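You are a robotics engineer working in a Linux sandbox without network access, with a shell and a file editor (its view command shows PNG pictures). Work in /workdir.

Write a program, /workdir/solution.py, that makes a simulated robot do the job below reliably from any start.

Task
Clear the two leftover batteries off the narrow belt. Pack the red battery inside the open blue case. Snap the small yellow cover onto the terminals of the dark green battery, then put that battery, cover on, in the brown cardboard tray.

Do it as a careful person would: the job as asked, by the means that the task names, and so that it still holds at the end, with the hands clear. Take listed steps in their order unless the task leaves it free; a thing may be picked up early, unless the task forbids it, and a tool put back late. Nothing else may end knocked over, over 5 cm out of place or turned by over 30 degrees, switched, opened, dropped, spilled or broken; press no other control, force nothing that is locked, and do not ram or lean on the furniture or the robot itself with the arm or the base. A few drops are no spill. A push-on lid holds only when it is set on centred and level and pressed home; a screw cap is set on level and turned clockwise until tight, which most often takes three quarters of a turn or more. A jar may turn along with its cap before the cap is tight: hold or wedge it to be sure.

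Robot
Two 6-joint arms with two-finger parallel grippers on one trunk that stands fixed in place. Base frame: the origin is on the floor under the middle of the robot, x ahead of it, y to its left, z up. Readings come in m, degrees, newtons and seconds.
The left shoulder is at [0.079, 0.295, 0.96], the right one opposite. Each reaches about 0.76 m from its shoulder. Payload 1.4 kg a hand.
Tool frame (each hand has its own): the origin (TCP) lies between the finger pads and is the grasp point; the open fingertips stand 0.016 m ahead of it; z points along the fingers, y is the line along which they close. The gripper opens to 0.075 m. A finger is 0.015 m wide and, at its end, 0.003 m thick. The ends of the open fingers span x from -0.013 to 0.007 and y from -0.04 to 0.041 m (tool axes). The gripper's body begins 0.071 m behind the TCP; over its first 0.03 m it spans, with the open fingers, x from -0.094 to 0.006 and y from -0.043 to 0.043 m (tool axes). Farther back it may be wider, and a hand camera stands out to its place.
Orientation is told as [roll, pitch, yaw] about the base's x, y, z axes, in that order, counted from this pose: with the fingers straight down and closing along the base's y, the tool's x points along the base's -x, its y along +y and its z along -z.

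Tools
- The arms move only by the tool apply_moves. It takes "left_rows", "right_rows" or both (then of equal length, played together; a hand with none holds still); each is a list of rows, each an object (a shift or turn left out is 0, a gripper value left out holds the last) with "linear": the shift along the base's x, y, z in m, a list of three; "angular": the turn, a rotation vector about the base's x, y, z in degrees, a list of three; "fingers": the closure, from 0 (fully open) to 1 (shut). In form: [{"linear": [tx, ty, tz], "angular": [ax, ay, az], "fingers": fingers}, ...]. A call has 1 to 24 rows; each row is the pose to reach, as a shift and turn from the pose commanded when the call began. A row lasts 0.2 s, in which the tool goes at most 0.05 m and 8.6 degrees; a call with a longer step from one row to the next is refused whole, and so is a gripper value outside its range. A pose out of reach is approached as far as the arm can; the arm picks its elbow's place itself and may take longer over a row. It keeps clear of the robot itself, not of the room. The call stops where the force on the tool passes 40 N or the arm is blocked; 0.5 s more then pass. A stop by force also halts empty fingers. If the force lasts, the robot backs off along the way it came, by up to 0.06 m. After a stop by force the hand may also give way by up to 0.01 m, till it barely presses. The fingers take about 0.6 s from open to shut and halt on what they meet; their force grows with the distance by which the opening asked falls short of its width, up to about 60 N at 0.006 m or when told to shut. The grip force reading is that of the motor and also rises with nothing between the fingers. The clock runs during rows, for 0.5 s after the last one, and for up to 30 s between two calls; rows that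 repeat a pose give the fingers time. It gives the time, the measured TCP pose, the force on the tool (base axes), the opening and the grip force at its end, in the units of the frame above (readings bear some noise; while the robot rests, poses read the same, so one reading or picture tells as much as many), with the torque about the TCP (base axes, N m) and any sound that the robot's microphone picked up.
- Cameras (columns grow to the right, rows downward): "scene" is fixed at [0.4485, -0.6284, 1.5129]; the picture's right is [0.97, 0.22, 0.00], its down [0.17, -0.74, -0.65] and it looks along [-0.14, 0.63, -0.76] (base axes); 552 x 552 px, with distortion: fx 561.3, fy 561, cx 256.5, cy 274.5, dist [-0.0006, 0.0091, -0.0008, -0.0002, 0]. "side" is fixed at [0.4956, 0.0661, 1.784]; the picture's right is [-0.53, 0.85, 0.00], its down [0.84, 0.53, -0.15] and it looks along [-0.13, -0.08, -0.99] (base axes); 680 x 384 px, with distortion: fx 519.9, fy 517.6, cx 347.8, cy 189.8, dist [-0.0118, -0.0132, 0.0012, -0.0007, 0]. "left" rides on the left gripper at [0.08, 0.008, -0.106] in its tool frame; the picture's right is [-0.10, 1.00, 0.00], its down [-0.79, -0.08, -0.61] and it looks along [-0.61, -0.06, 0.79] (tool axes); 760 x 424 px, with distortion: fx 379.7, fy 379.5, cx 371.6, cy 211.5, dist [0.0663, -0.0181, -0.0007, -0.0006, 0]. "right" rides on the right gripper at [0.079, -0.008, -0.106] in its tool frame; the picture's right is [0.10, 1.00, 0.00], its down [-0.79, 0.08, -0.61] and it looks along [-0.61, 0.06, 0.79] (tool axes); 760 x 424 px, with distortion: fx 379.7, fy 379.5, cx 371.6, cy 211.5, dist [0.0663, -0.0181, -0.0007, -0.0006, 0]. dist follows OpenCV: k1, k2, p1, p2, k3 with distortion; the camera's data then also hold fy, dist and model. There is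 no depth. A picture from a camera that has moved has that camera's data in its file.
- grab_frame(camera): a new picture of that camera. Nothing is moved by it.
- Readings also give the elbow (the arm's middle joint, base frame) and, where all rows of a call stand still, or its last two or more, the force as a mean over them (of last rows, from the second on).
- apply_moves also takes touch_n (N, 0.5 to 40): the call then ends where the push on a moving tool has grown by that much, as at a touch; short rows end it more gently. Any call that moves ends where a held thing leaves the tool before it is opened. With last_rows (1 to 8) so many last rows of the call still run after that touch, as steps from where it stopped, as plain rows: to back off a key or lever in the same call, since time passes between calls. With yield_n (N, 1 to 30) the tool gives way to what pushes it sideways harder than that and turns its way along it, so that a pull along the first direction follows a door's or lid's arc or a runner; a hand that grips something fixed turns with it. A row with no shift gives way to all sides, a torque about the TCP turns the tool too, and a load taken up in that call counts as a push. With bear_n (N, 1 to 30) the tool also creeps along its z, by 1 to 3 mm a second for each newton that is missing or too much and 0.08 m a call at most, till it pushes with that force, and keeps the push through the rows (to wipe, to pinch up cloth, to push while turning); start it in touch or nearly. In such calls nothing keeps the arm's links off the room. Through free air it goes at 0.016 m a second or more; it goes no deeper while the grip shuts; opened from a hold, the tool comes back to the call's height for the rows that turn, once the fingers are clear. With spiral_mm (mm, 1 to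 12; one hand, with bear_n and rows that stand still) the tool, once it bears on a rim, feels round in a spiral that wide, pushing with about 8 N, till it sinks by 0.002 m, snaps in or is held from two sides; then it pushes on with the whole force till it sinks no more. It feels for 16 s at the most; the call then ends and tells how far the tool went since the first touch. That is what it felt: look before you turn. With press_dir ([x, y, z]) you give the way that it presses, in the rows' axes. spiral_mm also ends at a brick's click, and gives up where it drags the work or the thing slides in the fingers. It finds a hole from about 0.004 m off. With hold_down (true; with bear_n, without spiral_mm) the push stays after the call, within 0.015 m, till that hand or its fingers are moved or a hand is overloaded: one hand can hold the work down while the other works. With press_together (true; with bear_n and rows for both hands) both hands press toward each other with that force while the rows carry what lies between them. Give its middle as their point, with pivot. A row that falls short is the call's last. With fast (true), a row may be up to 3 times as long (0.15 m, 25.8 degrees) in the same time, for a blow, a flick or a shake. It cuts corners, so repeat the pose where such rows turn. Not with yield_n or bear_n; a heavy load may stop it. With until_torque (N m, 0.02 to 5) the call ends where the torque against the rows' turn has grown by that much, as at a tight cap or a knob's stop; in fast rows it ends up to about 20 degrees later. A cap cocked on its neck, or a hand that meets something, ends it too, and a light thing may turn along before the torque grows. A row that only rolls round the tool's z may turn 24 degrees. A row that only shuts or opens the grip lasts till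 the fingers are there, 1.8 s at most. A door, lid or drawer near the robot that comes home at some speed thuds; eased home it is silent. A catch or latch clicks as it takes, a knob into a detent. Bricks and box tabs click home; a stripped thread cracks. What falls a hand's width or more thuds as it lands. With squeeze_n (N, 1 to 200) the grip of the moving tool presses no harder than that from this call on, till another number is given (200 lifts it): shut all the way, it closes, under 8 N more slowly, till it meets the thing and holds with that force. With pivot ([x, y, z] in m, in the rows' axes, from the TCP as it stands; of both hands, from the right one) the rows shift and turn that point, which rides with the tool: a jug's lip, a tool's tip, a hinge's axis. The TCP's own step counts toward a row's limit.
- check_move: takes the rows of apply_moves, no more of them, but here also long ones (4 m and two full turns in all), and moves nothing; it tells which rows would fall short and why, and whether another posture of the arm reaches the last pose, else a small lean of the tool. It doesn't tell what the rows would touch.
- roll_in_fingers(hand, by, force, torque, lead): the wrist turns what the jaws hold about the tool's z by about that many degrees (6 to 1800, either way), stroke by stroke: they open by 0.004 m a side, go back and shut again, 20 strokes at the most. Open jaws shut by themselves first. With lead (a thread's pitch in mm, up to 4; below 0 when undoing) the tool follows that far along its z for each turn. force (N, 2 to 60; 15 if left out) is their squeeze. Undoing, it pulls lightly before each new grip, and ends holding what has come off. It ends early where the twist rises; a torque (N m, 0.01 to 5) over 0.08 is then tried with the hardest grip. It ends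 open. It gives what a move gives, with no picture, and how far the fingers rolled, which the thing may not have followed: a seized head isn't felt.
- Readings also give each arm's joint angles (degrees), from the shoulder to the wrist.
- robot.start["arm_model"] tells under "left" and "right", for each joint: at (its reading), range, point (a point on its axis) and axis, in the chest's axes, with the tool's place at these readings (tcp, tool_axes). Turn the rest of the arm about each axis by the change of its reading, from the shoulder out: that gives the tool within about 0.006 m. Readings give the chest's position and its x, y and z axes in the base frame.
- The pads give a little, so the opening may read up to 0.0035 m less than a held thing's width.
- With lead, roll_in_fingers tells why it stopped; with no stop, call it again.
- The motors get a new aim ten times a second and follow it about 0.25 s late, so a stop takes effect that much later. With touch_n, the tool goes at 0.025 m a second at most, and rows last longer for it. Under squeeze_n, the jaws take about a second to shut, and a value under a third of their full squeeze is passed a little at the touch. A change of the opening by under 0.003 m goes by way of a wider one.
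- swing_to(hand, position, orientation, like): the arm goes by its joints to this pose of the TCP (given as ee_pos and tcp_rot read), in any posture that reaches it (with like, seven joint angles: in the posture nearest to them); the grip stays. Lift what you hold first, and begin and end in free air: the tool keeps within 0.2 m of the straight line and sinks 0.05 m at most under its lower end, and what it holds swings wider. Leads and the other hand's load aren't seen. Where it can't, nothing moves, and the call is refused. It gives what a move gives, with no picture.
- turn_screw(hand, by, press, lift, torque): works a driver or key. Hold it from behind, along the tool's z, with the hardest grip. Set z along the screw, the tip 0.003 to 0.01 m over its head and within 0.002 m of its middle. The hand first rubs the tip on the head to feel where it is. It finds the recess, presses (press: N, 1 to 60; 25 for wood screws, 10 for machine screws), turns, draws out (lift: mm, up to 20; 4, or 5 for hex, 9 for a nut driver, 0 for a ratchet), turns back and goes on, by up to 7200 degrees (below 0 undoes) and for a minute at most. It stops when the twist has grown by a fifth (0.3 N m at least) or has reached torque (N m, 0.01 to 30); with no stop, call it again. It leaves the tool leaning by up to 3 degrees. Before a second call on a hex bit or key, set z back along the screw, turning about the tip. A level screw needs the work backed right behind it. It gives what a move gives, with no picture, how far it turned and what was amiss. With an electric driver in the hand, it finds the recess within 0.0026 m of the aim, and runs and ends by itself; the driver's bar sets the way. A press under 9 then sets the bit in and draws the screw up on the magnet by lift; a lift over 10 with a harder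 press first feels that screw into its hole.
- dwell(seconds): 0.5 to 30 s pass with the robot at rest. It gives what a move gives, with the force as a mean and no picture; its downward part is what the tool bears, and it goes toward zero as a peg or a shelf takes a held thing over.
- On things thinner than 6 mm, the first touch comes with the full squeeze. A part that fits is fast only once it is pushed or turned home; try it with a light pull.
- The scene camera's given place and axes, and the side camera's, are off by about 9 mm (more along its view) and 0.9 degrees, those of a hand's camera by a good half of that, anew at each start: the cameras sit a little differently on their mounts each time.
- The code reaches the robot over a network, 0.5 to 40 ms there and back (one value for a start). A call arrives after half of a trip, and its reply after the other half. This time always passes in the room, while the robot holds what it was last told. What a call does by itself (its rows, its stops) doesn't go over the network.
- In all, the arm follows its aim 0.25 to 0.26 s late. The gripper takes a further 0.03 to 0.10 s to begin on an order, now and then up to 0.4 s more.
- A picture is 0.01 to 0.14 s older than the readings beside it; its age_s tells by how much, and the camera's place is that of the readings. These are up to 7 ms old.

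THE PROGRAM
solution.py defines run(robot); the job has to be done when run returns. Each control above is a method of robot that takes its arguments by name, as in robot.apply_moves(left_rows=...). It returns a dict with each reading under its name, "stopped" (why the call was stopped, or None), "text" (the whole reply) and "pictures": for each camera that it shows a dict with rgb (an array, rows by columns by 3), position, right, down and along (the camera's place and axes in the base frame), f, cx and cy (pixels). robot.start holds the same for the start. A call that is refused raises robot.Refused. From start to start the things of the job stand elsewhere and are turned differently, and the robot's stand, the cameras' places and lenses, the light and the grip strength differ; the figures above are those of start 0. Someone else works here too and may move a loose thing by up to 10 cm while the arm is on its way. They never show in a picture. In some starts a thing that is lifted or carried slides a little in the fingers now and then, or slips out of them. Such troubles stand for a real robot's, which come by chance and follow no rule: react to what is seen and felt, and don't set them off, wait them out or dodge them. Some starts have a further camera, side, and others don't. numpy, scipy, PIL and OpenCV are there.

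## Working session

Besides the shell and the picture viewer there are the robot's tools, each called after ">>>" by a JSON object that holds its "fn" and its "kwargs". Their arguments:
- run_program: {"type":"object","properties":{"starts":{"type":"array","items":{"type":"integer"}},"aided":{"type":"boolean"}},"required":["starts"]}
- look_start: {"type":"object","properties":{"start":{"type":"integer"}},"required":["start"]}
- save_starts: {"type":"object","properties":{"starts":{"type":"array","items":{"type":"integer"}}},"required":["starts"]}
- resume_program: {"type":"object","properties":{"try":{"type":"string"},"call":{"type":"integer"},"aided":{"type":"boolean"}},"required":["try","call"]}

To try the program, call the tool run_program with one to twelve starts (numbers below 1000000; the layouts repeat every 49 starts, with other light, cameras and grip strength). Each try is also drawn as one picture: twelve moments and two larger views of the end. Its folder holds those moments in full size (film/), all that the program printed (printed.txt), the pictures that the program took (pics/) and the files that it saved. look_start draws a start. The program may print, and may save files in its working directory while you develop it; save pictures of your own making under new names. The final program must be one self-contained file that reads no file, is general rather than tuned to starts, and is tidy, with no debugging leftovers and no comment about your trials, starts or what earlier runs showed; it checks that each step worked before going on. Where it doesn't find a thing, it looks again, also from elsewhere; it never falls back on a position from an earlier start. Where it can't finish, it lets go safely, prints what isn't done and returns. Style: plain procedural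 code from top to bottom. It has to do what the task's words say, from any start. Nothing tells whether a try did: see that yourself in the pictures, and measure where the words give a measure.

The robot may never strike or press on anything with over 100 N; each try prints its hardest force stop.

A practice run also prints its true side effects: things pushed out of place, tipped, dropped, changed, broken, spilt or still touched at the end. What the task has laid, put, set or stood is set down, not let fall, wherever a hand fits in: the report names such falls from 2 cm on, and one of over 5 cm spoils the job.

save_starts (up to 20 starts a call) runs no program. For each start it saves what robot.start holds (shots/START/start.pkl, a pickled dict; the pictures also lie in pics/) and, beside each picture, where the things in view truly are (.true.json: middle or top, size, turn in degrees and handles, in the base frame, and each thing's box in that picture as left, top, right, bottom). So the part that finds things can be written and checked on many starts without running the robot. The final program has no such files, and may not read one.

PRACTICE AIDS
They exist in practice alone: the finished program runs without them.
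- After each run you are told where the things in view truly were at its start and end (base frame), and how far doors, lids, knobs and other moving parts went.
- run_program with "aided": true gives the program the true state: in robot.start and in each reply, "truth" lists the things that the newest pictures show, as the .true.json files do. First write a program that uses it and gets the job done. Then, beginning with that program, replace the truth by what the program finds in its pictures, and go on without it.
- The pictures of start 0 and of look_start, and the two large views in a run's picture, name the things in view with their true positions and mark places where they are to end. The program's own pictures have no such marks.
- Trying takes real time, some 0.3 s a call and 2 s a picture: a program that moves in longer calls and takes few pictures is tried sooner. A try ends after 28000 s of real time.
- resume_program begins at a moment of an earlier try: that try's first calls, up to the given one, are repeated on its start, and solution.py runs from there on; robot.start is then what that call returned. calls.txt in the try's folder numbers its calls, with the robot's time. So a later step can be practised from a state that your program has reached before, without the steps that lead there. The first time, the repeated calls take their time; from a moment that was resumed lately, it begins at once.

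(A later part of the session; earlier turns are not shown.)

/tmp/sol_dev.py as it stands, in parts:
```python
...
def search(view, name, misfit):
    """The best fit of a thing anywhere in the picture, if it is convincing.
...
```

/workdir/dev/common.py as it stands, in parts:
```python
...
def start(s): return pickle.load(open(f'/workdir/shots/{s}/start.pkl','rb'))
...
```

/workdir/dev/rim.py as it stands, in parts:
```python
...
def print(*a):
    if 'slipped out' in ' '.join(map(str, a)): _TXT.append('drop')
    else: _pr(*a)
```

```bash
cd /workdir; sed -n 1211,1591p solution.py
```

```text
    lag = ARM[hand]["aim"] - ARM[hand]["joints"]
    return lag[1] + 0.6 * min(lag[2], 0) > 1.6 * DEG or abs(lag[3:]).max() > 2.3 * DEG


def lower_to(robot, hand, goal, tolerance):
    """Come down to a pose inside a funnel, unless something bears the hand before that."""
    if tool_pose(hand)[2, 3] - goal[2, 3] > 13 * MM and not borne(hand):
        straight(robot, hand, raised(goal, 5 * MM))
    for _ in range(20):
        miss = difference(goal, tool_pose(hand))
        aside, above = norm(miss[3:5]), -miss[5]
        if aside < tolerance and above < tolerance or borne(hand):
            return
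        sink = np.clip(0.7 * above - 2 * max(aside - tolerance, 0), 0, 5 * MM)
        steer(robot, hand, np.r_[0.4 * miss[:3], 0.7 * miss[3:5], -sink])


def touch_down(robot, hand, goal):
    """Creep down, over a goal, till the hand sinks no further under a light push."""
    force = 0
    for _ in range(40):
        before = tool_pose(hand)
        if force:
            press(robot, hand, force)
        else:
            steer(robot, hand, np.r_[0, 0, 0, np.clip(0.6 * difference(goal, before)[3:5], -MM, MM), -1.5 * MM])
        force = force + 1 if before[2, 3] - tool_pose(hand)[2, 3] < (0.5 + 0.3 * force) * MM else 0
        if force > 2:
            return
    raise Setback(f"the {hand} hand feels nothing under it")


def set_fingers(robot, hand, opening):
    if abs(opening - ARM[hand]["opening"]) > 2 * MM:
        play(robot, hand, [{"fingers": float(np.clip(1 - opening / FULL_OPENING, 0, 1))}] * 3, squeeze_n=45)


# ---------------------------------------------------------------- looking about

def look(robot, hand):
    return examine(hand, robot.grab_frame(camera=hand)["pictures"][hand])


def look_at(robot, point, swing=0.0):
    """Look at a point of the belt, from a side that is swung this far off the arm's direction."""
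    hand = max(HANDS, key=lambda hand: len(load(hand)) + SHOULDER[hand][1] * point[1])
    heading = np.arctan2(point[1] - SHOULDER[hand][1], point[0] - SHOULDER[hand][0]) + swing
    place = np.r_[point[:2], BELT_Z + 0.155] - 0.11 * turn(Z, heading)[:3, 0]
    if joint_room(within_reach(hand, hand_at(place, heading))) >= 0:
        travel(robot, hand, hand_at(place, heading))
        if not load(hand):
            set_fingers(robot, hand, FULL_OPENING)
        return look(robot, hand)


def survey(robot):
    """Look along the belt with both hands, taking little for granted."""
    FOUND.clear()
    UPSETS.clear()
    for hand in HANDS:
        loosen((hand, "offset"), ARM_DOUBT["offset"])
    for y in (-0.08, -0.28, 0.26, 0.06):
        look_at(robot, (belt_middle(), y))


def find(robot, *names):
    """Look for things that are not found: first where they were, then all along the belt."""
    for name in names:
        views = [(pose_of(name)[:2, 3], swing) for swing in (0, 50, -50)] if name in ANCHOR else []
        for x, swing in [(0.48, 0), (0.58, 30), (0.42, -30), (0.68, 0)]:
            views += [((x, y), swing) for y in (0.35, 0.2, 0.05, -0.05, -0.2, -0.38)]
        for point, swing in views:
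            if name not in FOUND:
                look_at(robot, point, swing * DEG)
        if name not in FOUND:
            UNSEEN.append(name)
            raise Setback(f"the {WORDS[name]} is nowhere to be seen")


def inspect(robot, name):
    """Look from three sides for a battery that was lost near its container, as it may be propped up on the rim."""
    box, views = HOME[name], []
    find(robot, box)
    if (abs(inv(pose_of(box)) @ pose_of(name))[:2, 3] > INSIDE[box][0] + 45 * MM).any():
        return
    point = pose_of(name)[:2, 3]
    for swing in (45, -10, -65):
        view = look_at(robot, point, (swing + 10 * len(UPSETS)) * DEG)
        if view:
            view["container"] = expected(view["hand"], box)[0]
            about = silhouette(view, view["container"], SHAPE[box], 3)
            near = [patch for patch in patches(view, name) if (patch & about).any()]
            views += [dict(view, patch=np.argwhere(patch.T)) for patch in near[:1]]
    if len(views) > 1:
        pose, score = fit_at_rim(views, name)
        if not propped(name, pose):
            pose = resting(name, pose, floor_under(name, pose[:3, 3]))
        if score > 0.17:
            believe(name, pose, spread(2, 5, 3, 1.5))
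            FOUND.add(name)


def check(robot, hand, *names):
    """Look at things that should be right in front of the hand; returns whether none of them is gone."""
    view = look(robot, hand)
    FOUND.difference_update(name for name in set(names) - view["seen"] if not hidden(view, name))
    return FOUND.issuperset(names)


def confirm(robot, hand, name):
    """Look at a thing that the hand has just left. Unless it shows there, it has to be found again."""
    FOUND.difference_update({name, *load(name)} - look(robot, hand)["seen"])


def is_over(hand, goal):
    miss = difference(goal, tool_pose(hand))
    return norm(miss[3:5]) < 9 * MM and norm(miss[:3]) < 9 * DEG


def at_home(name):
    """Whether a battery is known to lie on the floor of its container."""
    if not FOUND.issuperset([name, HOME[name]]) or HOLDER[name]:
        return False
    corners = carried(inv(pose_of(HOME[name])), corners_of(name))
    return (abs(corners[:, :2]) < INSIDE[HOME[name]][0] + 3 * MM).all() and not propped(name, pose_of(name))


# ---------------------------------------------------------------- taking and leaving

def grasp(robot, name, ways, goals):
    """Take hold of a thing in a way that suits one of its goals; returns the hand."""
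    planned, by_rib = pose_of(name), ways is rib_grips
    for _ in range(5):
        cost, hand, grip, width = best_grip(name, ways, *goals())
        if cost == np.inf:
            raise Setback(f"no hand gets at the {WORDS[name]}")
        hover, opening = raised(pose_of(name) @ grip, 40 * MM), 9 * MM if by_rib else width + GAPE
        if is_over(hand, hover) and abs(tool_pose(hand)[2, 3] - hover[2, 3]) < 15 * MM:
            break
        if crowded(hand, hover, opening, free_space(name)):
            set_fingers(robot, hand, opening)
        travel(robot, hand, hover)
        if not check(robot, hand, name) or norm(difference(pose_of(name), planned)[3:]) > 25 * MM:
            raise Setback(f"the {WORDS[name]} is not where it was")
        if abs(pose_of(name)[2, :3] @ planned[2, :3]) < np.cos(20 * DEG):
            raise Setback(f"the {WORDS[name]} lies on another side than it seemed to")
    else:
        raise Setback(f"the {hand} hand does not settle over the {WORDS[name]}")
    set_fingers(robot, hand, opening)
    tall = abs(pose_of(name)[2, 2]) > 0.9
    for height in np.multiply((19, 10) if by_rib else (26, 0) if tall else (16, 0), MM):
        lower_to(robot, hand, raised(pose_of(name) @ grip, height), 1.2 * MM + height / 20)
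        if not check(robot, hand, name) and height or not is_over(hand, pose_of(name) @ grip):
            raise Setback(f"the {WORDS[name]} has moved")
    if by_rib:
        lower_to(robot, hand, raised(pose_of(name) @ grip, 8 * MM), MM)
        touch_down(robot, hand, pose_of(name) @ grip)
    elif borne(hand):
        press(robot, hand, 0)
    if norm(difference(pose_of(name) @ grip, tool_pose(hand))[3:]) > ASTRIDE[name]:
        FOUND.discard(name)
        raise Setback(f"the fingers have not come down astride the {WORDS[name]}")
    set_fingers(robot, hand, 0)
    if not max(width - 4 * MM, 0.8 * MM) < ARM[hand]["opening"] < 1.08 * width + 2 * MM:
        set_fingers(robot, hand, max(width, ARM[hand]["opening"]) + GAPE)
        FOUND.discard(name)
        raise Setback(f"the fingers have missed the {WORDS[name]}")
    held = inv(tool_pose(hand)) @ pose_of(name)
    across = held[:3, :3] @ np.rint(held[1, :3])
    held = nudged(held, np.r_[np.cross(across, Y), -held[1, 3] * Y])
    believe(name, tool_pose(hand) @ held, spread(0.6, 1, 1, 0.4), hand)
    press(robot, hand, 0)
    return hand


def feel_load(hand):
    if ARM[hand]["opening"] < 0.8 * MM:
        raise Setback(f"the {WORDS[load(hand)[0]]} has slipped out")


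def bearing(hand, name, pose):
    """The tool's pose at which the held thing has this one."""
    return pose @ inv(pose_of(name)) @ tool_pose(hand)


def carry(robot, hand, name, goals, landmark):
    """Lift a held thing and bring it over the best of its goals, which may go by a landmark; returns that goal."""
    lift(robot, hand, 22 * MM)
    feel_load(hand)
    look(robot, hand)
    looked = False
    for _ in range(6):
        find(robot, *{landmark} - {name})
        goal = best_goal(hand, name, *goals(), free_space(*{landmark} - set(INSIDE)))
        on_belt = goal[2, 3] < resting(name, goal, BELT_Z + MM)[2, 3]
        height = 20 * MM if on_belt else HOVER[landmark]
        if looked and is_over(hand, bearing(hand, name, goal)):
            return goal
        travel(robot, hand, bearing(hand, name, raised(goal, height)))
        feel_load(hand)
        looked = check(robot, hand, *[] if on_belt else [landmark])
    raise Setback(f"the {WORDS[landmark]} is never where it was")


def put(robot, hand, name, goals, landmark):
    """Set a held thing down at one of its goals, draw back and see where it stands."""
    goal = carry(robot, hand, name, goals, landmark)
    lower_to(robot, hand, bearing(hand, name, raised(goal, 12 * MM)), 2.5 * MM)
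    look(robot, hand)
    lower_to(robot, hand, bearing(hand, name, raised(goal, 5 * MM)), 2 * MM)
    touch_down(robot, hand, bearing(hand, name, goal))
    feel_load(hand)
    if landmark in INSIDE and pose_of(name)[2, 3] - goal[2, 3] > EARLY_TOUCH[landmark]:
        raise Setback(f"something is in the way of the {WORDS[name]}")
    press(robot, hand, 0)
    set_fingers(robot, hand, ARM[hand]["opening"] + LET_GO[name])
    believe(name, nudged(goal, difference(pose_of(name), goal) * [0, 0, 1, 1, 1, 0]), spread(1, 3, 2, 0.7))
    FALLEN.discard(name)
    lift(robot, hand, 45 * MM)
    confirm(robot, hand, name)


def move(robot, name, goals, landmark):
    """Bring a thing to one of its goals or, where no hand reaches both ends well, a stage nearer."""
    ways, direct = body_grips, best_grip(name, body_grips, *goals())[0]
    if direct > DETOUR + goals()[1].min() + 1:
        poses, costs = belt_spots(name, levelled(name))
        stages = cheapest(poses, DETOUR + costs + onward_cost(name, poses, *goals()))
        staged = best_grip(name, body_grips, *stages)[0]
        if staged <= direct:
            goals, landmark = lambda: stages, name
        if staged == direct == np.inf and not (landmark in INSIDE and at_home(name)):
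            ways = skewed_grips
    put(robot, grasp(robot, name, ways, goals), name, goals, landmark)


def set_right(robot, name):
    """Set a thing down on its usual side, at a handy place on the belt."""
    upward = RESTS[name][0][2, :3]
    for _ in range(3):
        rest = levelled(name, upward, SAFE_LEAN[name] * toppled(name))
        if propped(name, pose_of(name)):
            rest = levelled(name)
        poses, costs = belt_spots(name, rest)
        if name == "cover":
            settled = resting(name, poses @ inv(rest) @ levelled(name, upward), BELT_Z)
            costs += 2 * handling(settled, *rib_grips(name, rest), free_space(name)).min((0, 2))
        move(robot, name, lambda: (poses, costs), name)
        FOUND.discard(name)
        find(robot, name)
        if not toppled(name):
            return


def snap_on(robot):
    """Take the cover by its rib and press it onto the green battery till it snaps."""
    def goals():
        return seats(pose_of("green")), np.full(2, np.inf if toppled("green") else 0)

    def seat():
        return min(goals()[0], key=lambda pose: norm(difference(pose, pose_of("cover"))))
    hand = grasp(robot, "cover", rib_grips, goals)
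    offsets = [0, 1.8 * MM, -1.8 * MM]      # along the cover, where the camera judges least well
    for _ in range(6):
        if snapped() or not offsets:
            break
        carry(robot, hand, "cover", goals, "green")
        for height in (20 * MM, 10 * MM):
            lower_to(robot, hand, bearing(hand, "cover", raised(seat(), height)), 1.5 * MM)
            if not check(robot, hand, "green") or not is_over(hand, bearing(hand, "cover", seat())):
                break
        else:
            home = bearing(hand, "cover", seat() @ shift(offsets.pop(0) * X))
            lower_to(robot, hand, raised(home, 5 * MM), 0.7 * MM)
            touch_down(robot, hand, home)
            for force in (4, 8, 0):
                press(robot, hand, force)
            loosen("green", spread(0.5, 3, 2, 0))
    if not snapped():
        raise Setback("the cover does not snap on")
    set_fingers(robot, hand, 32 * MM)
    believe("cover", seat(), SEAT_DOUBT, "green")
    lift(robot, hand, 25 * MM)
    confirm(robot, hand, "green")


# ---------------------------------------------------------------- the job

def deliver(robot, name):
    """One go at putting a battery in its container. One that has fallen in is laid down afresh, if it can be."""
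    if at_home(name):
        FALLEN.discard(name)
    move(robot, name, lambda: berths(name, levelled(name)), HOME[name])


def cap(robot, name):
    """One go at capping the battery, or at setting things out for that."""
    if toppled(name):
        return set_right(robot, name)
    cover, space = pose_of("cover"), free_space("cover", HOLDER["cover"])
    by_rib, by_sides = (taking_cost("cover", ways("cover", cover), space).min() for ways in (rib_grips, body_grips))
    if toppled("cover") or by_rib >= by_sides + 1.2:
        return set_right(robot, "cover")
    here = capping_cost(pose_of(name), HOLDER["cover"]).min()
    if here > 3 and not load(name):
        poses, costs = capping_spots()
        if costs[0] + 2.5 < here:
            costs += np.minimum(onward_cost(name, poses, *berths(name, UPRIGHT)), DETOUR)
            return move(robot, name, lambda: (poses, costs), name)
    snap_on(robot)


def free_hands(robot):
    """Draw back after a setback, and set down on the belt whatever is still held."""
    take_readings(robot.dwell(seconds=0.5))
    for hand in HANDS:
        for name in load(hand)[:1]:
            if ARM[hand]["opening"] < 0.8 * MM:
                believe(name, resting(name, pose_of(name), BELT_Z), standing_doubt(name))
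                FOUND.difference_update([name] + load(name))
                FALLEN.add(name)
        if is_low(hand):
            press(robot, hand, 0)
            lift(robot, hand, 10 * MM if load(hand) else 45 * MM)
        if ARM[hand]["stopped"]:
            renew_aim(robot, hand)
        for name in load(hand)[:1]:
            put(robot, hand, name, lambda: leaning_spots(hand, name), name)
            if norm(difference(levelled(name), pose_of(name))[:3]) > 3 * DEG:
                FOUND.discard(name)


def undone():
    """The steps that are still to do, in their order."""
    steps = [(at_home("red") and "red" not in FALLEN, deliver, "red", "the red battery is not packed in the case"),
             (capped() and "cover" in FOUND, cap, "green", "the cover is not on the green battery"),
             (at_home("green") and "green" not in FALLEN, deliver, "green", "the green battery is not in the tray")]
    return [step for done, *step in steps if not done]


def run(robot):
    begin(robot.start)
    for hand in HANDS:
        examine(hand, robot.start["pictures"][hand])
    surveyed, troubled = False, False
    for attempt in range(24):
        try:
            if troubled:
                free_hands(robot)
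            troubled = False
            if len(UPSETS) > 2 or not surveyed:
                survey(robot)
                surveyed = True
            lost = {name for name in UNSEEN if UNSEEN.count(name) > 3} - FOUND
            if "red" in set(ANCHOR) - (FOUND - FALLEN) and not lost & NEEDS["red"]:
                inspect(robot, "red")
            find(robot, *(name for name in SHAPE if name not in lost))
            possible = [(step, name) for step, name, _ in undone() if not lost & NEEDS[name]]
            if not possible:
                break
            step, name = possible[0]
            if name == "red" and toppled(name) and attempt < 6:     # it lies best in the case when flat
                set_right(robot, name)
            step(robot, name)
            UPSETS.clear()
        except (Setback, robot.Refused) as setback:
            print("Setback:", setback)
            UPSETS.append(setback)
            troubled = True
    for _ in range(3):
        try:
            if troubled:
                free_hands(robot)
            for hand in HANDS:
                park(robot, hand)
            break
        except (Setback, robot.Refused) as setback:
            print("Setback:", setback)
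            troubled = True
    for _, _, words in undone():
        print("Not done:", words)
```

```bash
cd /workdir; python3 - <<'E'
import os,re,random
used={int(re.search(r'start(\d+)',d).group(1)) for d in os.listdir('runs') if re.search(r'start(\d+)',d)}
used|={int(d) for d in os.listdir('shots') if d.isdigit()}
random.seed(77123)
out=[]
while len(out)<24:
    s=random.randrange(1000,1000000)
    if s not in used and s%49 not in [o%49 for o in out]: out.append(s)
print(out[:12]);print(out[12:])
E
```

```text
[751032, 415658, 112910, 887261, 974563, 112923, 142775, 476034, 935328, 448645, 152525, 223100]
[580742, 994218, 946076, 694869, 686091, 752093, 414709, 473110, 541573, 961964, 407293, 970863]
```

>>> {"fn": "run_program", "kwargs": {"starts": [751032,415658,112910,887261,974563,112923,142775,476034,935328,448645,152525,223100]}}

```text
start 751032: the program ran to its end; ended at 150 s after 111 calls; force stops 0; side effects: none; picture: runs/071_start751032/film.png
truly, at the start (base frame, m): block battery middle [0.539, 0.164, 0.744], turned -38.0 degrees; blue battery case top [0.527, 0.281, 0.738], turned -37.0 degrees; used battery middle [0.454, 0.118, 0.759], turned 103.0 degrees; shipping tray top [0.509, -0.203, 0.74], turned 69.0 degrees; terminal cover middle [0.47, -0.05, 0.741], turned -90.0 degrees; battery case middle [0.527, 0.281, 0.748], turned -37.0 degrees; shipping tray middle [0.509, -0.203, 0.771], turned 69.0 degrees; tape measure middle [0.7, 0.195, 0.768], turned -90.0 degrees
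truly, at the end (base frame, m): block battery middle [0.526, 0.28, 0.748], turned 52.0 degrees; blue battery case top [0.527, 0.281, 0.738], turned -37.0 degrees; used battery middle [0.512, -0.204, 0.764], turned -29.0 degrees; shipping tray top [0.509, -0.203, 0.74], turned 69.0 degrees; terminal cover middle [0.512, -0.204, 0.791], turned 151.0 degrees; battery case middle [0.527, 0.281, 0.748], turned -37.0 degrees; shipping tray middle [0.509, -0.203, 0.771], turned 69.0 degrees
truly, parts that move: infeed mode selector turns from -35 (shut) to 35 (open) degrees: -35 at the start, -35 to -35 on the way, -35 at the end; infeed start button slides from 0 (shut) to 3 (open) mm: -0 at the start, -0 to -0 on the way, -0 at the end; infeed emergency stop slides from 0 (shut) to 6 (open) mm: 0 at the start, 0 to 0 on the way, 0 at the end; infeed main switch turns from 0 (shut) to 90 (open) degrees: 90 at the start, 90 to 90 on the way, 90 at the end

start 415658: the program ran to its end; ended at 169 s after 133 calls; force stops 0; side effects: none; picture: runs/071_start415658/film.png
truly, at the start (base frame, m): block battery middle [0.524, -0.002, 0.744], turned -39.0 degrees; blue battery case top [0.489, 0.295, 0.738], turned -28.0 degrees; used battery middle [0.52, -0.089, 0.759], turned 60.0 degrees; shipping tray top [0.518, -0.328, 0.74], turned -175.0 degrees; terminal cover middle [0.47, -0.1, 0.741], turned -90.0 degrees; shipping tray middle [0.518, -0.328, 0.771], turned -175.0 degrees; battery case middle [0.489, 0.295, 0.748], turned -28.0 degrees
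truly, at the end (base frame, m): block battery middle [0.489, 0.294, 0.748], turned 56.0 degrees; blue battery case top [0.489, 0.295, 0.738], turned -28.0 degrees; used battery middle [0.517, -0.328, 0.764], turned 10.0 degrees; shipping tray top [0.518, -0.328, 0.74], turned -175.0 degrees; terminal cover middle [0.517, -0.328, 0.791], turned -170.0 degrees; battery case middle [0.489, 0.295, 0.748], turned -28.0 degrees; shipping tray middle [0.518, -0.328, 0.771], turned -175.0 degrees
truly, parts that move: infeed start button slides from 0 (shut) to 3 (open) mm: -0 at the start, -0 to -0 on the way, -0 at the end; infeed mode selector turns from -35 (shut) to 35 (open) degrees: -35 at the start, -35 to -35 on the way, -35 at the end; infeed emergency stop slides from 0 (shut) to 6 (open) mm: 0 at the start, 0 to 0 on the way, 0 at the end
Setback: the red battery is not where it was

start 112910: the program ran to its end; ended at 152 s after 115 calls; force stops 0; side effects: none; picture: runs/071_start112910/film.png
truly, at the start (base frame, m): block battery middle [0.494, 0.052, 0.744], turned 25.0 degrees; blue battery case top [0.5, 0.262, 0.738], turned 34.0 degrees; used battery middle [0.452, -0.055, 0.759], turned 2.0 degrees; shipping tray top [0.495, -0.336, 0.74], turned -106.0 degrees; terminal cover middle [0.47, -0.1, 0.741], turned -90.0 degrees; battery case middle [0.5, 0.262, 0.748], turned 34.0 degrees; shipping tray middle [0.495, -0.336, 0.771], turned -106.0 degrees
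truly, at the end (base frame, m): block battery middle [0.499, 0.263, 0.748], turned -57.0 degrees; blue battery case top [0.5, 0.262, 0.738], turned 34.0 degrees; used battery middle [0.496, -0.34, 0.764], turned -103.0 degrees; shipping tray top [0.495, -0.336, 0.74], turned -106.0 degrees; terminal cover middle [0.496, -0.34, 0.791], turned -102.0 degrees; shipping tray middle [0.495, -0.336, 0.771], turned -106.0 degrees; battery case middle [0.5, 0.262, 0.748], turned 34.0 degrees
truly, parts that move: infeed start button slides from 0 (shut) to 3 (open) mm: -0 at the start, -0 to -0 on the way, -0 at the end; infeed mode selector turns from -35 (shut) to 35 (open) degrees: -35 at the start, -35 to -35 on the way, -35 at the end; infeed emergency stop slides from 0 (shut) to 6 (open) mm: 0 at the start, 0 to 0 on the way, 0 at the end; infeed main switch turns from 0 (shut) to 90 (open) degrees: 90 at the start, 90 to 90 on the way, 90 at the end

start 887261: the program ran to its end; ended at 161 s after 128 calls; force stops 0; side effects: none; picture: runs/071_start887261/film.png
truly, at the start (base frame, m): block battery middle [0.518, 0.058, 0.744], turned 135.0 degrees; blue battery case top [0.494, 0.304, 0.738], turned 167.0 degrees; used battery middle [0.387, 0.096, 0.759], turned 158.0 degrees; shipping tray top [0.453, -0.33, 0.74], turned 62.0 degrees; terminal cover middle [0.42, -0.05, 0.741], turned -90.0 degrees; shipping tray middle [0.453, -0.33, 0.771], turned 62.0 degrees; battery case middle [0.494, 0.304, 0.748], turned 167.0 degrees
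truly, at the end (base frame, m): block battery middle [0.491, 0.305, 0.748], turned -100.0 degrees; blue battery case top [0.494, 0.304, 0.738], turned 167.0 degrees; used battery middle [0.452, -0.331, 0.764], turned 58.0 degrees; shipping tray top [0.453, -0.33, 0.74], turned 62.0 degrees; terminal cover middle [0.452, -0.331, 0.791], turned -122.0 degrees; shipping tray middle [0.453, -0.33, 0.771], turned 62.0 degrees; battery case middle [0.494, 0.304, 0.748], turned 167.0 degrees
truly, parts that move: infeed start button slides from 0 (shut) to 3 (open) mm: -0 at the start, -0 to -0 on the way, -0 at the end; infeed mode selector turns from -35 (shut) to 35 (open) degrees: -35 at the start, -35 to -35 on the way, -35 at the end; infeed emergency stop slides from 0 (shut) to 6 (open) mm: 0 at the start, 0 to 0 on the way, 0 at the end

start 974563: the program ran to its end; ended at 170 s after 127 calls; force stops 0; side effects: none; picture: runs/071_start974563/film.png
truly, at the start (base frame, m): block battery middle [0.463, 0.248, 0.744], turned 139.0 degrees; blue battery case top [0.486, 0.353, 0.739], turned -169.0 degrees; used battery middle [0.556, 0.117, 0.759], turned -164.0 degrees; shipping tray top [0.505, -0.204, 0.74], turned 111.0 degrees; terminal cover middle [0.47, -0.05, 0.741], turned -90.0 degrees; shipping tray middle [0.505, -0.204, 0.771], turned 111.0 degrees; battery case middle [0.486, 0.353, 0.748], turned -169.0 degrees
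truly, at the end (base frame, m): block battery middle [0.489, 0.354, 0.748], turned 102.0 degrees; blue battery case top [0.486, 0.353, 0.738], turned -169.0 degrees; used battery middle [0.503, -0.206, 0.764], turned 118.0 degrees; shipping tray top [0.505, -0.204, 0.74], turned 111.0 degrees; battery case middle [0.486, 0.353, 0.748], turned -169.0 degrees; terminal cover middle [0.504, -0.206, 0.791], turned -62.0 degrees; shipping tray middle [0.505, -0.204, 0.771], turned 111.0 degrees
truly, parts that move: infeed mode selector turns from -35 (shut) to 35 (open) degrees: -35 at the start, -35 to -35 on the way, -35 at the end; infeed start button slides from 0 (shut) to 3 (open) mm: -0 at the start, -0 to -0 on the way, -0 at the end; infeed emergency stop slides from 0 (shut) to 6 (open) mm: 0 at the start, 0 to 0 on the way, 0 at the end; infeed main switch turns from 0 (shut) to 90 (open) degrees: 90 at the start, 90 to 90 on the way, 90 at the end

start 112923: the program ran to its end; ended at 205 s after 158 calls; force stops 0; side effects: none; picture: runs/071_start112923/film.png
truly, at the start (base frame, m): block battery middle [0.442, 0.135, 0.744], turned 95.0 degrees; blue battery case top [0.459, 0.239, 0.738], turned 89.0 degrees; used battery middle [0.554, -0.118, 0.759], turned 143.0 degrees; shipping tray top [0.507, -0.354, 0.74], turned -159.0 degrees; terminal cover middle [0.47, -0.15, 0.741], turned -90.0 degrees; shipping tray middle [0.507, -0.354, 0.771], turned -159.0 degrees; battery case middle [0.459, 0.239, 0.748], turned 89.0 degrees
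truly, at the end (base frame, m): block battery middle [0.459, 0.242, 0.748], turned -177.0 degrees; blue battery case top [0.459, 0.239, 0.738], turned 89.0 degrees; used battery middle [0.508, -0.354, 0.764], turned -160.0 degrees; shipping tray top [0.507, -0.354, 0.74], turned -159.0 degrees; terminal cover middle [0.508, -0.354, 0.791], turned -159.0 degrees; shipping tray middle [0.507, -0.354, 0.771], turned -159.0 degrees; battery case middle [0.459, 0.239, 0.748], turned 89.0 degrees
truly, parts that move: infeed mode selector turns from -35 (shut) to 35 (open) degrees: -35 at the start, -35 to -35 on the way, -35 at the end; infeed start button slides from 0 (shut) to 3 (open) mm: -0 at the start, -0 to -0 on the way, -0 at the end; infeed emergency stop slides from 0 (shut) to 6 (open) mm: 0 at the start, 0 to 0 on the way, 0 at the end; infeed main switch turns from 0 (shut) to 90 (open) degrees: 90 at the start, 90 to 90 on the way, 90 at the end
Setback: the red battery lies on another side than it seemed to

start 142775: the program ran to its end; ended at 225 s after 174 calls; force stops 0; side effects: none; picture: runs/071_start142775/film.png
truly, at the start (base frame, m): block battery middle [0.435, 0.055, 0.744], turned 68.0 degrees; blue battery case top [0.492, 0.283, 0.738], turned -19.0 degrees; used battery middle [0.432, 0.111, 0.759], turned -35.0 degrees; shipping tray top [0.454, -0.298, 0.74], turned -162.0 degrees; terminal cover middle [0.42, -0.1, 0.741], turned -90.0 degrees; battery case middle [0.492, 0.283, 0.748], turned -19.0 degrees; shipping tray middle [0.454, -0.298, 0.771], turned -162.0 degrees; tape measure middle [0.65, 0.21, 0.768], turned -90.0 degrees
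truly, at the end (base frame, m): block battery middle [0.492, 0.281, 0.748], turned 72.0 degrees; blue battery case top [0.492, 0.283, 0.738], turned -18.0 degrees; used battery middle [0.451, -0.298, 0.764], turned 20.0 degrees; shipping tray top [0.454, -0.298, 0.74], turned -162.0 degrees; terminal cover middle [0.452, -0.298, 0.791], turned 21.0 degrees; shipping tray middle [0.454, -0.298, 0.771], turned -162.0 degrees; battery case middle [0.492, 0.283, 0.748], turned -18.0 degrees; tape measure middle [0.65, 0.21, 0.768], turned -90.0 degrees
truly, parts that move: infeed start button slides from 0 (shut) to 3 (open) mm: -0 at the start, -0 to -0 on the way, -0 at the end; infeed mode selector turns from -35 (shut) to 35 (open) degrees: -35 at the start, -35 to -35 on the way, -35 at the end; infeed emergency stop slides from 0 (shut) to 6 (open) mm: 0 at the start, 0 to 0 on the way, 0 at the end; infeed main switch turns from 0 (shut) to 90 (open) degrees: 90 at the start, 90 to 90 on the way, 90 at the end
Setback: stopped in row 5 (left hand): the held thing left the tool; the commanded pose is now the measured one

start 476034: the program ran to its end; ended at 175 s after 133 calls; force stops 0; side effects: none; picture: runs/071_start476034/film.png
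truly, at the start (base frame, m): block battery middle [0.52, 0.158, 0.744], turned -2.0 degrees; blue battery case top [0.512, 0.285, 0.738], turned 18.0 degrees; used battery middle [0.538, -0.042, 0.759], turned -163.0 degrees; shipping tray top [0.503, -0.412, 0.74], turned -84.0 degrees; terminal cover middle [0.47, -0.15, 0.741], turned -90.0 degrees; shipping tray middle [0.503, -0.412, 0.771], turned -84.0 degrees; battery case middle [0.512, 0.285, 0.748], turned 18.0 degrees
truly, at the end (base frame, m): block battery middle [0.512, 0.284, 0.748], turned -66.0 degrees; blue battery case top [0.512, 0.285, 0.738], turned 18.0 degrees; used battery middle [0.505, -0.413, 0.764], turned -164.0 degrees; shipping tray top [0.503, -0.412, 0.74], turned -84.0 degrees; terminal cover middle [0.505, -0.413, 0.791], turned -164.0 degrees; shipping tray middle [0.503, -0.412, 0.771], turned -84.0 degrees; battery case middle [0.512, 0.285, 0.748], turned 18.0 degrees
truly, parts that move: infeed mode selector turns from -35 (shut) to 35 (open) degrees: -35 at the start, -35 to -35 on the way, -35 at the end; infeed start button slides from 0 (shut) to 3 (open) mm: -0 at the start, -0 to -0 on the way, -0 at the end; infeed main switch turns from 0 (shut) to 90 (open) degrees: 90 at the start, 90 to 90 on the way, 90 at the end

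start 935328: the program ran to its end; ended at 183 s after 147 calls; force stops 0; side effects: none; picture: runs/071_start935328/film.png
truly, at the start (base frame, m): block battery middle [0.45, -0.006, 0.744], turned -138.0 degrees; blue battery case top [0.426, 0.221, 0.739], turned -130.0 degrees; used battery middle [0.519, -0.028, 0.759], turned -134.0 degrees; shipping tray top [0.449, -0.417, 0.74], turned -84.0 degrees; terminal cover middle [0.42, -0.15, 0.741], turned -90.0 degrees; battery case middle [0.426, 0.221, 0.749], turned -130.0 degrees; shipping tray middle [0.449, -0.417, 0.771], turned -84.0 degrees
truly, at the end (base frame, m): block battery middle [0.428, 0.222, 0.748], turned 141.0 degrees; blue battery case top [0.426, 0.221, 0.739], turned -130.0 degrees; used battery middle [0.449, -0.419, 0.764], turned -165.0 degrees; shipping tray top [0.449, -0.417, 0.74], turned -84.0 degrees; terminal cover middle [0.449, -0.419, 0.791], turned -165.0 degrees; shipping tray middle [0.449, -0.417, 0.771], turned -84.0 degrees; battery case middle [0.426, 0.221, 0.749], turned -130.0 degrees
truly, parts that move: infeed start button slides from 0 (shut) to 3 (open) mm: -0 at the start, -0 to -0 on the way, -0 at the end; infeed mode selector turns from -35 (shut) to 35 (open) degrees: -35 at the start, -35 to -35 on the way, -35 at the end; infeed emergency stop slides from 0 (shut) to 6 (open) mm: 0 at the start, 0 to 0 on the way, 0 at the end; infeed main switch turns from 0 (shut) to 90 (open) degrees: 90 at the start, 90 to 90 on the way, 90 at the end
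Setback: stopped in row 8 (left hand): the held thing left the tool; the commanded pose is now the measured one

start 448645: the program ran to its end; ended at 161 s after 121 calls; force stops 0; side effects: none; picture: runs/071_start448645/film.png
truly, at the start (base frame, m): block battery middle [0.459, 0.109, 0.744], turned -84.0 degrees; blue battery case top [0.479, 0.252, 0.738], turned -80.0 degrees; used battery middle [0.463, 0.026, 0.759], turned -53.0 degrees; shipping tray top [0.512, -0.223, 0.74], turned 0.0 degrees; terminal cover middle [0.47, -0.1, 0.741], turned -90.0 degrees; battery case middle [0.479, 0.252, 0.748], turned -80.0 degrees; shipping tray middle [0.512, -0.223, 0.771], turned 0.0 degrees
truly, at the end (base frame, m): block battery middle [0.477, 0.25, 0.748], turned 10.0 degrees; blue battery case top [0.479, 0.252, 0.738], turned -80.0 degrees; used battery middle [0.508, -0.224, 0.764], turned -171.0 degrees; shipping tray top [0.512, -0.223, 0.74], turned 0.0 degrees; battery case middle [0.479, 0.252, 0.748], turned -80.0 degrees; terminal cover middle [0.508, -0.224, 0.791], turned -170.0 degrees; shipping tray middle [0.512, -0.223, 0.771], turned 0.0 degrees
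truly, parts that move: infeed mode selector turns from -35 (shut) to 35 (open) degrees: -35 at the start, -35 to -35 on the way, -35 at the end; infeed start button slides from 0 (shut) to 3 (open) mm: -0 at the start, -0 to -0 on the way, -0 at the end; infeed emergency stop slides from 0 (shut) to 6 (open) mm: 0 at the start, 0 to 0 on the way, 0 at the end; infeed main switch turns from 0 (shut) to 90 (open) degrees: 90 at the start, 90 to 90 on the way, 90 at the end

start 152525: the program ran to its end; ended at 212 s after 168 calls; force stops 0; side effects: none; picture: runs/071_start152525/film.png
truly, at the start (base frame, m): block battery middle [0.559, 0.142, 0.744], turned 72.0 degrees; blue battery case top [0.584, 0.243, 0.738], turned 150.0 degrees; used battery middle [0.561, -0.011, 0.759], turned 129.0 degrees; shipping tray top [0.563, -0.234, 0.74], turned 3.0 degrees; terminal cover middle [0.52, -0.1, 0.741], turned -90.0 degrees; shipping tray middle [0.563, -0.234, 0.771], turned 3.0 degrees
truly, at the end (base frame, m): block battery middle [0.57, 0.252, 0.748], turned 148.0 degrees; blue battery case top [0.584, 0.243, 0.738], turned 150.0 degrees; used battery middle [0.565, -0.235, 0.764], turned -178.0 degrees; shipping tray top [0.563, -0.234, 0.74], turned 3.0 degrees; terminal cover middle [0.566, -0.235, 0.791], turned 2.0 degrees; shipping tray middle [0.563, -0.234, 0.771], turned 3.0 degrees; battery case middle [0.584, 0.243, 0.748], turned 150.0 degrees
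truly, parts that move: infeed mode selector turns from -35 (shut) to 35 (open) degrees: -35 at the start, -35 to -35 on the way, -35 at the end; infeed start button slides from 0 (shut) to 3 (open) mm: -0 at the start, -0 to -0 on the way, -0 at the end; infeed emergency stop slides from 0 (shut) to 6 (open) mm: 0 at the start, 0 to 0 on the way, 0 at the end; infeed main switch turns from 0 (shut) to 90 (open) degrees: 90 at the start, 90 to 90 on the way, 90 at the end

start 223100: the program ran to its end; ended at 219 s after 169 calls; force stops 0; side effects: none; picture: runs/071_start223100/film.png
truly, at the start (base frame, m): block battery middle [0.54, 0.063, 0.744], turned -82.0 degrees; blue battery case top [0.589, 0.183, 0.738], turned 66.0 degrees; used battery middle [0.61, 0.006, 0.759], turned -132.0 degrees; shipping tray top [0.546, -0.372, 0.74], turned 5.0 degrees; terminal cover middle [0.52, -0.1, 0.741], turned -90.0 degrees; shipping tray middle [0.546, -0.372, 0.771], turned 5.0 degrees
truly, at the end (base frame, m): block battery middle [0.589, 0.182, 0.748], turned -19.0 degrees; blue battery case top [0.589, 0.183, 0.738], turned 66.0 degrees; used battery middle [0.514, -0.376, 0.764], turned -178.0 degrees; shipping tray top [0.546, -0.372, 0.74], turned 5.0 degrees; terminal cover middle [0.514, -0.376, 0.791], turned -179.0 degrees; shipping tray middle [0.546, -0.372, 0.771], turned 5.0 degrees; battery case middle [0.589, 0.183, 0.748], turned 66.0 degrees
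truly, parts that move: infeed mode selector turns from -35 (shut) to 35 (open) degrees: -35 at the start, -35 to -35 on the way, -35 at the end; infeed start button slides from 0 (shut) to 3 (open) mm: -0 at the start, -0 to -0 on the way, -0 at the end; infeed emergency stop slides from 0 (shut) to 6 (open) mm: 0 at the start, 0 to 0 on the way, 0 at the end; infeed main switch turns from 0 (shut) to 90 (open) degrees: 90 at the start, 90 to 90 on the way, 90 at the end
```

View /workdir/runs/071_start142775/film.png

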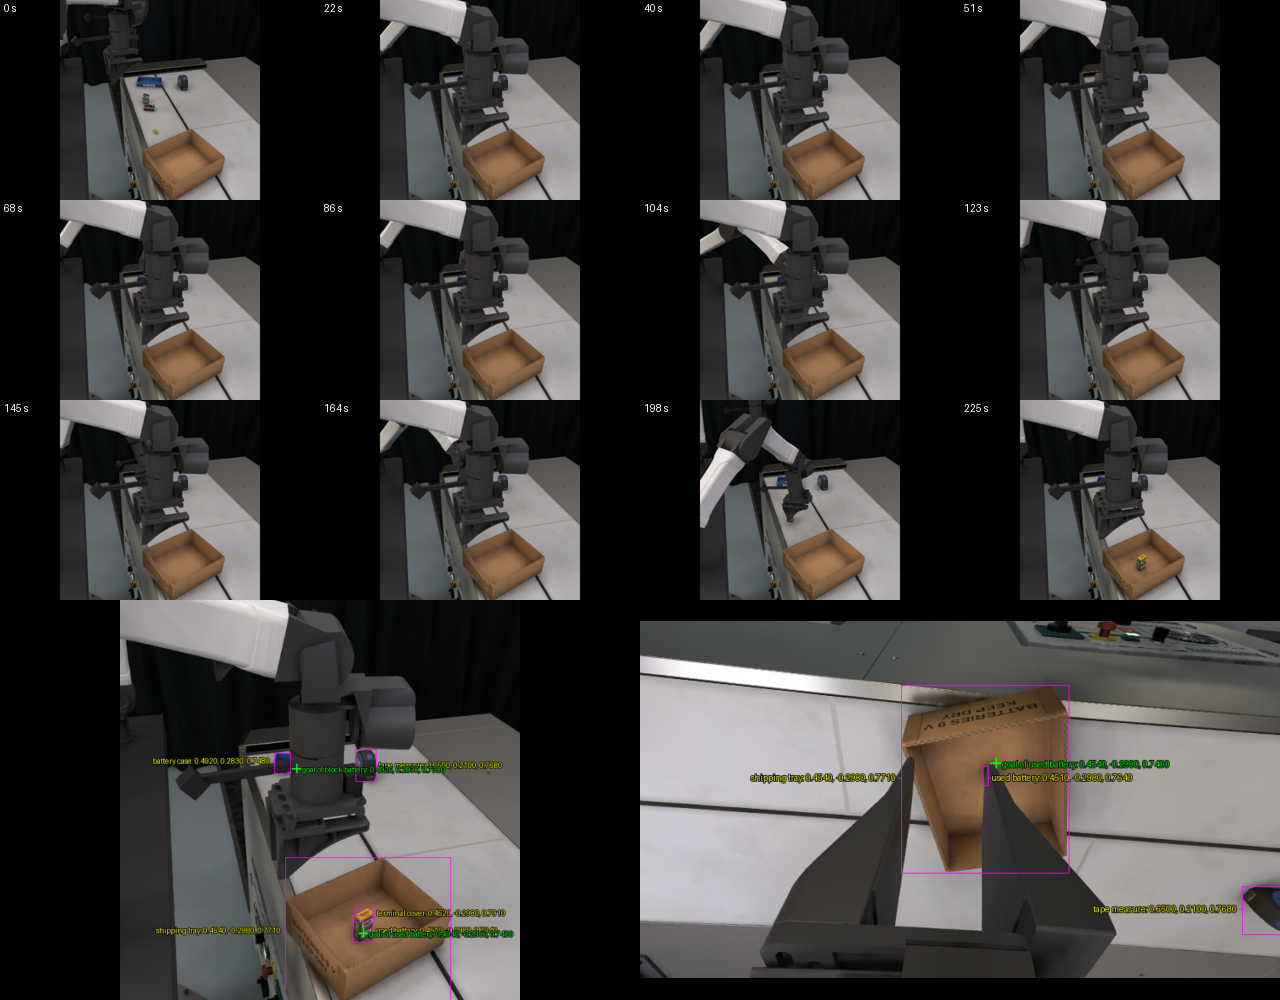

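View /workdir/runs/071_start935328/film.png

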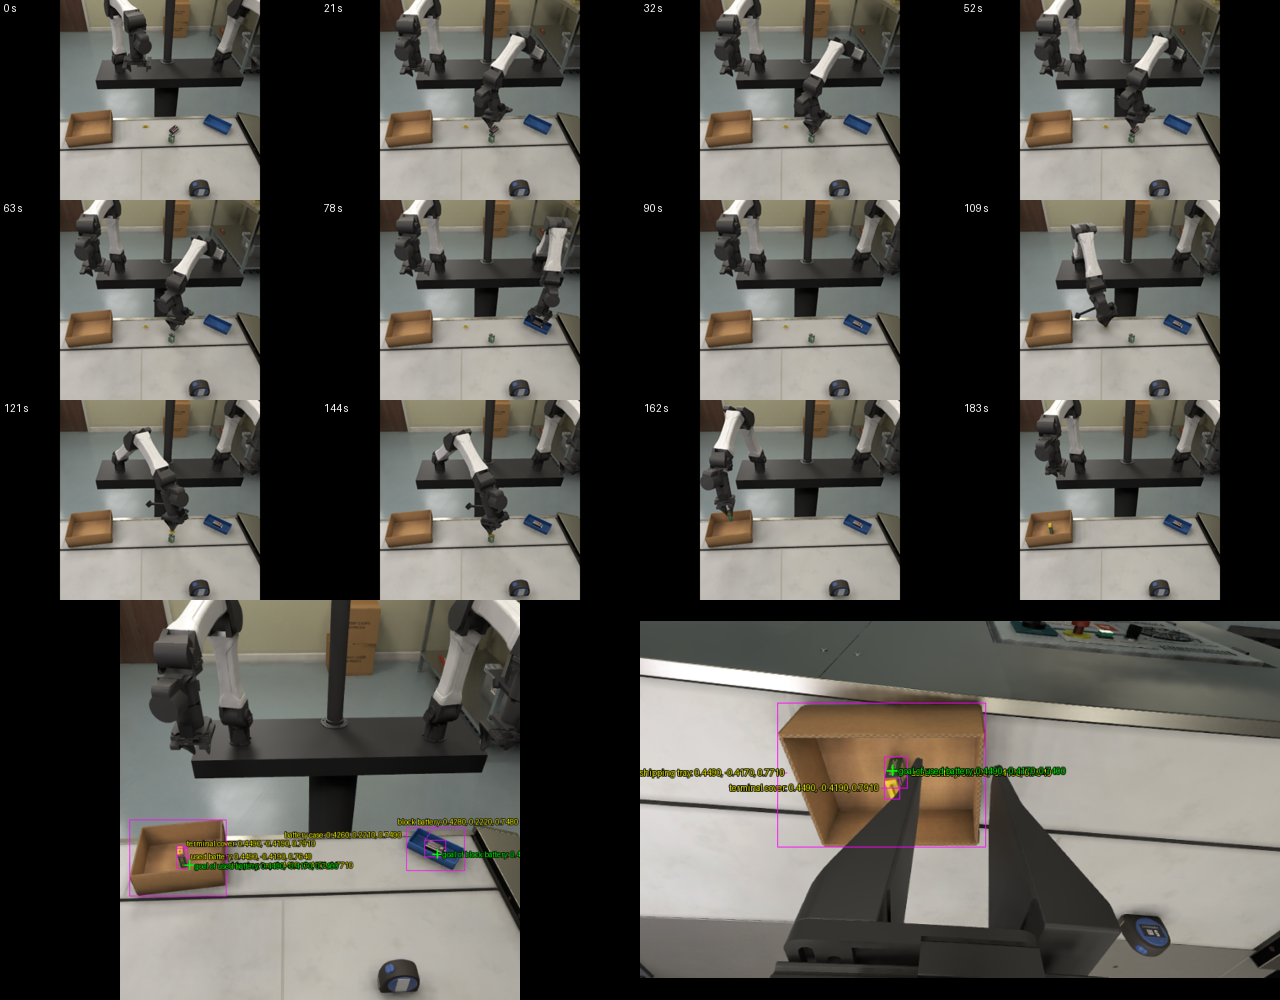

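View /workdir/runs/071_start112923/film.png

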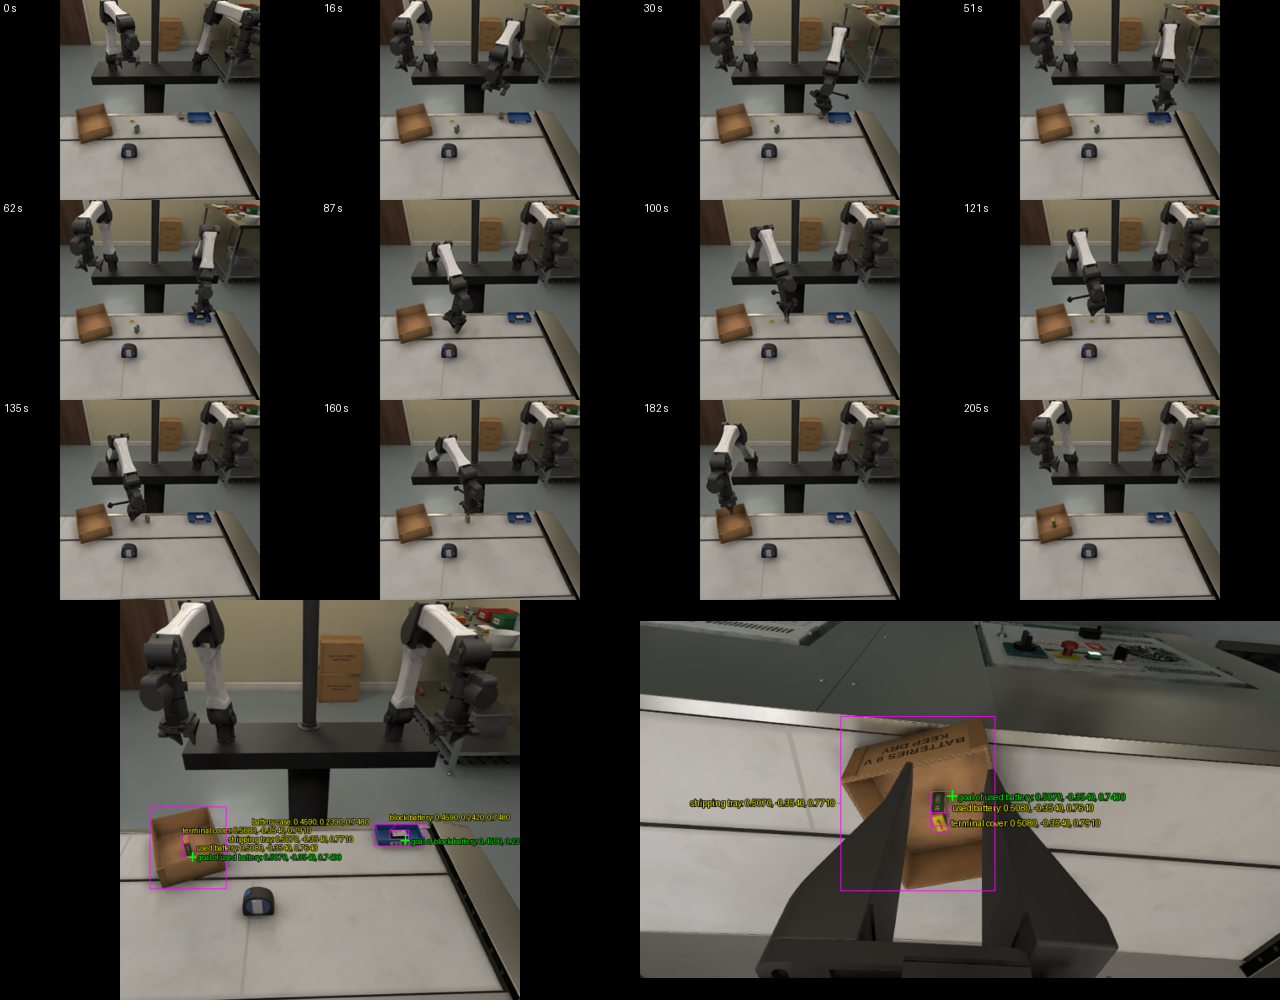

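```bash
cd /workdir; cmp solution.py solution_final7.py && cmp solution.py runs/071_start223100/solution.py && echo same; for d in runs/069_* runs/070_* runs/071_*; do if [ -s $d/printed.txt ]; then echo "$d: $(cat $d/printed.txt | cut -c1-70 | tr '\n' '|')"; fi; done; grep -nE "open\(|truth|imwrite|pickle|\.save" solution.py
```

```text
same
runs/069_start153967: Setback: stopped in row 9 (right hand): the held thing left the tool; |
runs/069_start212484: Setback: the red battery is not where it was|
runs/070_start100688: Setback: stopped in row 10 (left hand): the held thing left the tool; |
runs/070_start707708: Setback: the red battery is not where it was|
runs/070_start835086: Setback: the red battery is not where it was|Setback: stopped in row 1 (left hand): the held thing left the tool; t|
runs/071_start112923: Setback: the red battery lies on another side than it seemed to|
runs/071_start142775: Setback: stopped in row 5 (left hand): the held thing left the tool; t|
runs/071_start415658: Setback: the red battery is not where it was|
runs/071_start935328: Setback: stopped in row 8 (left hand): the held thing left the tool; t|
```

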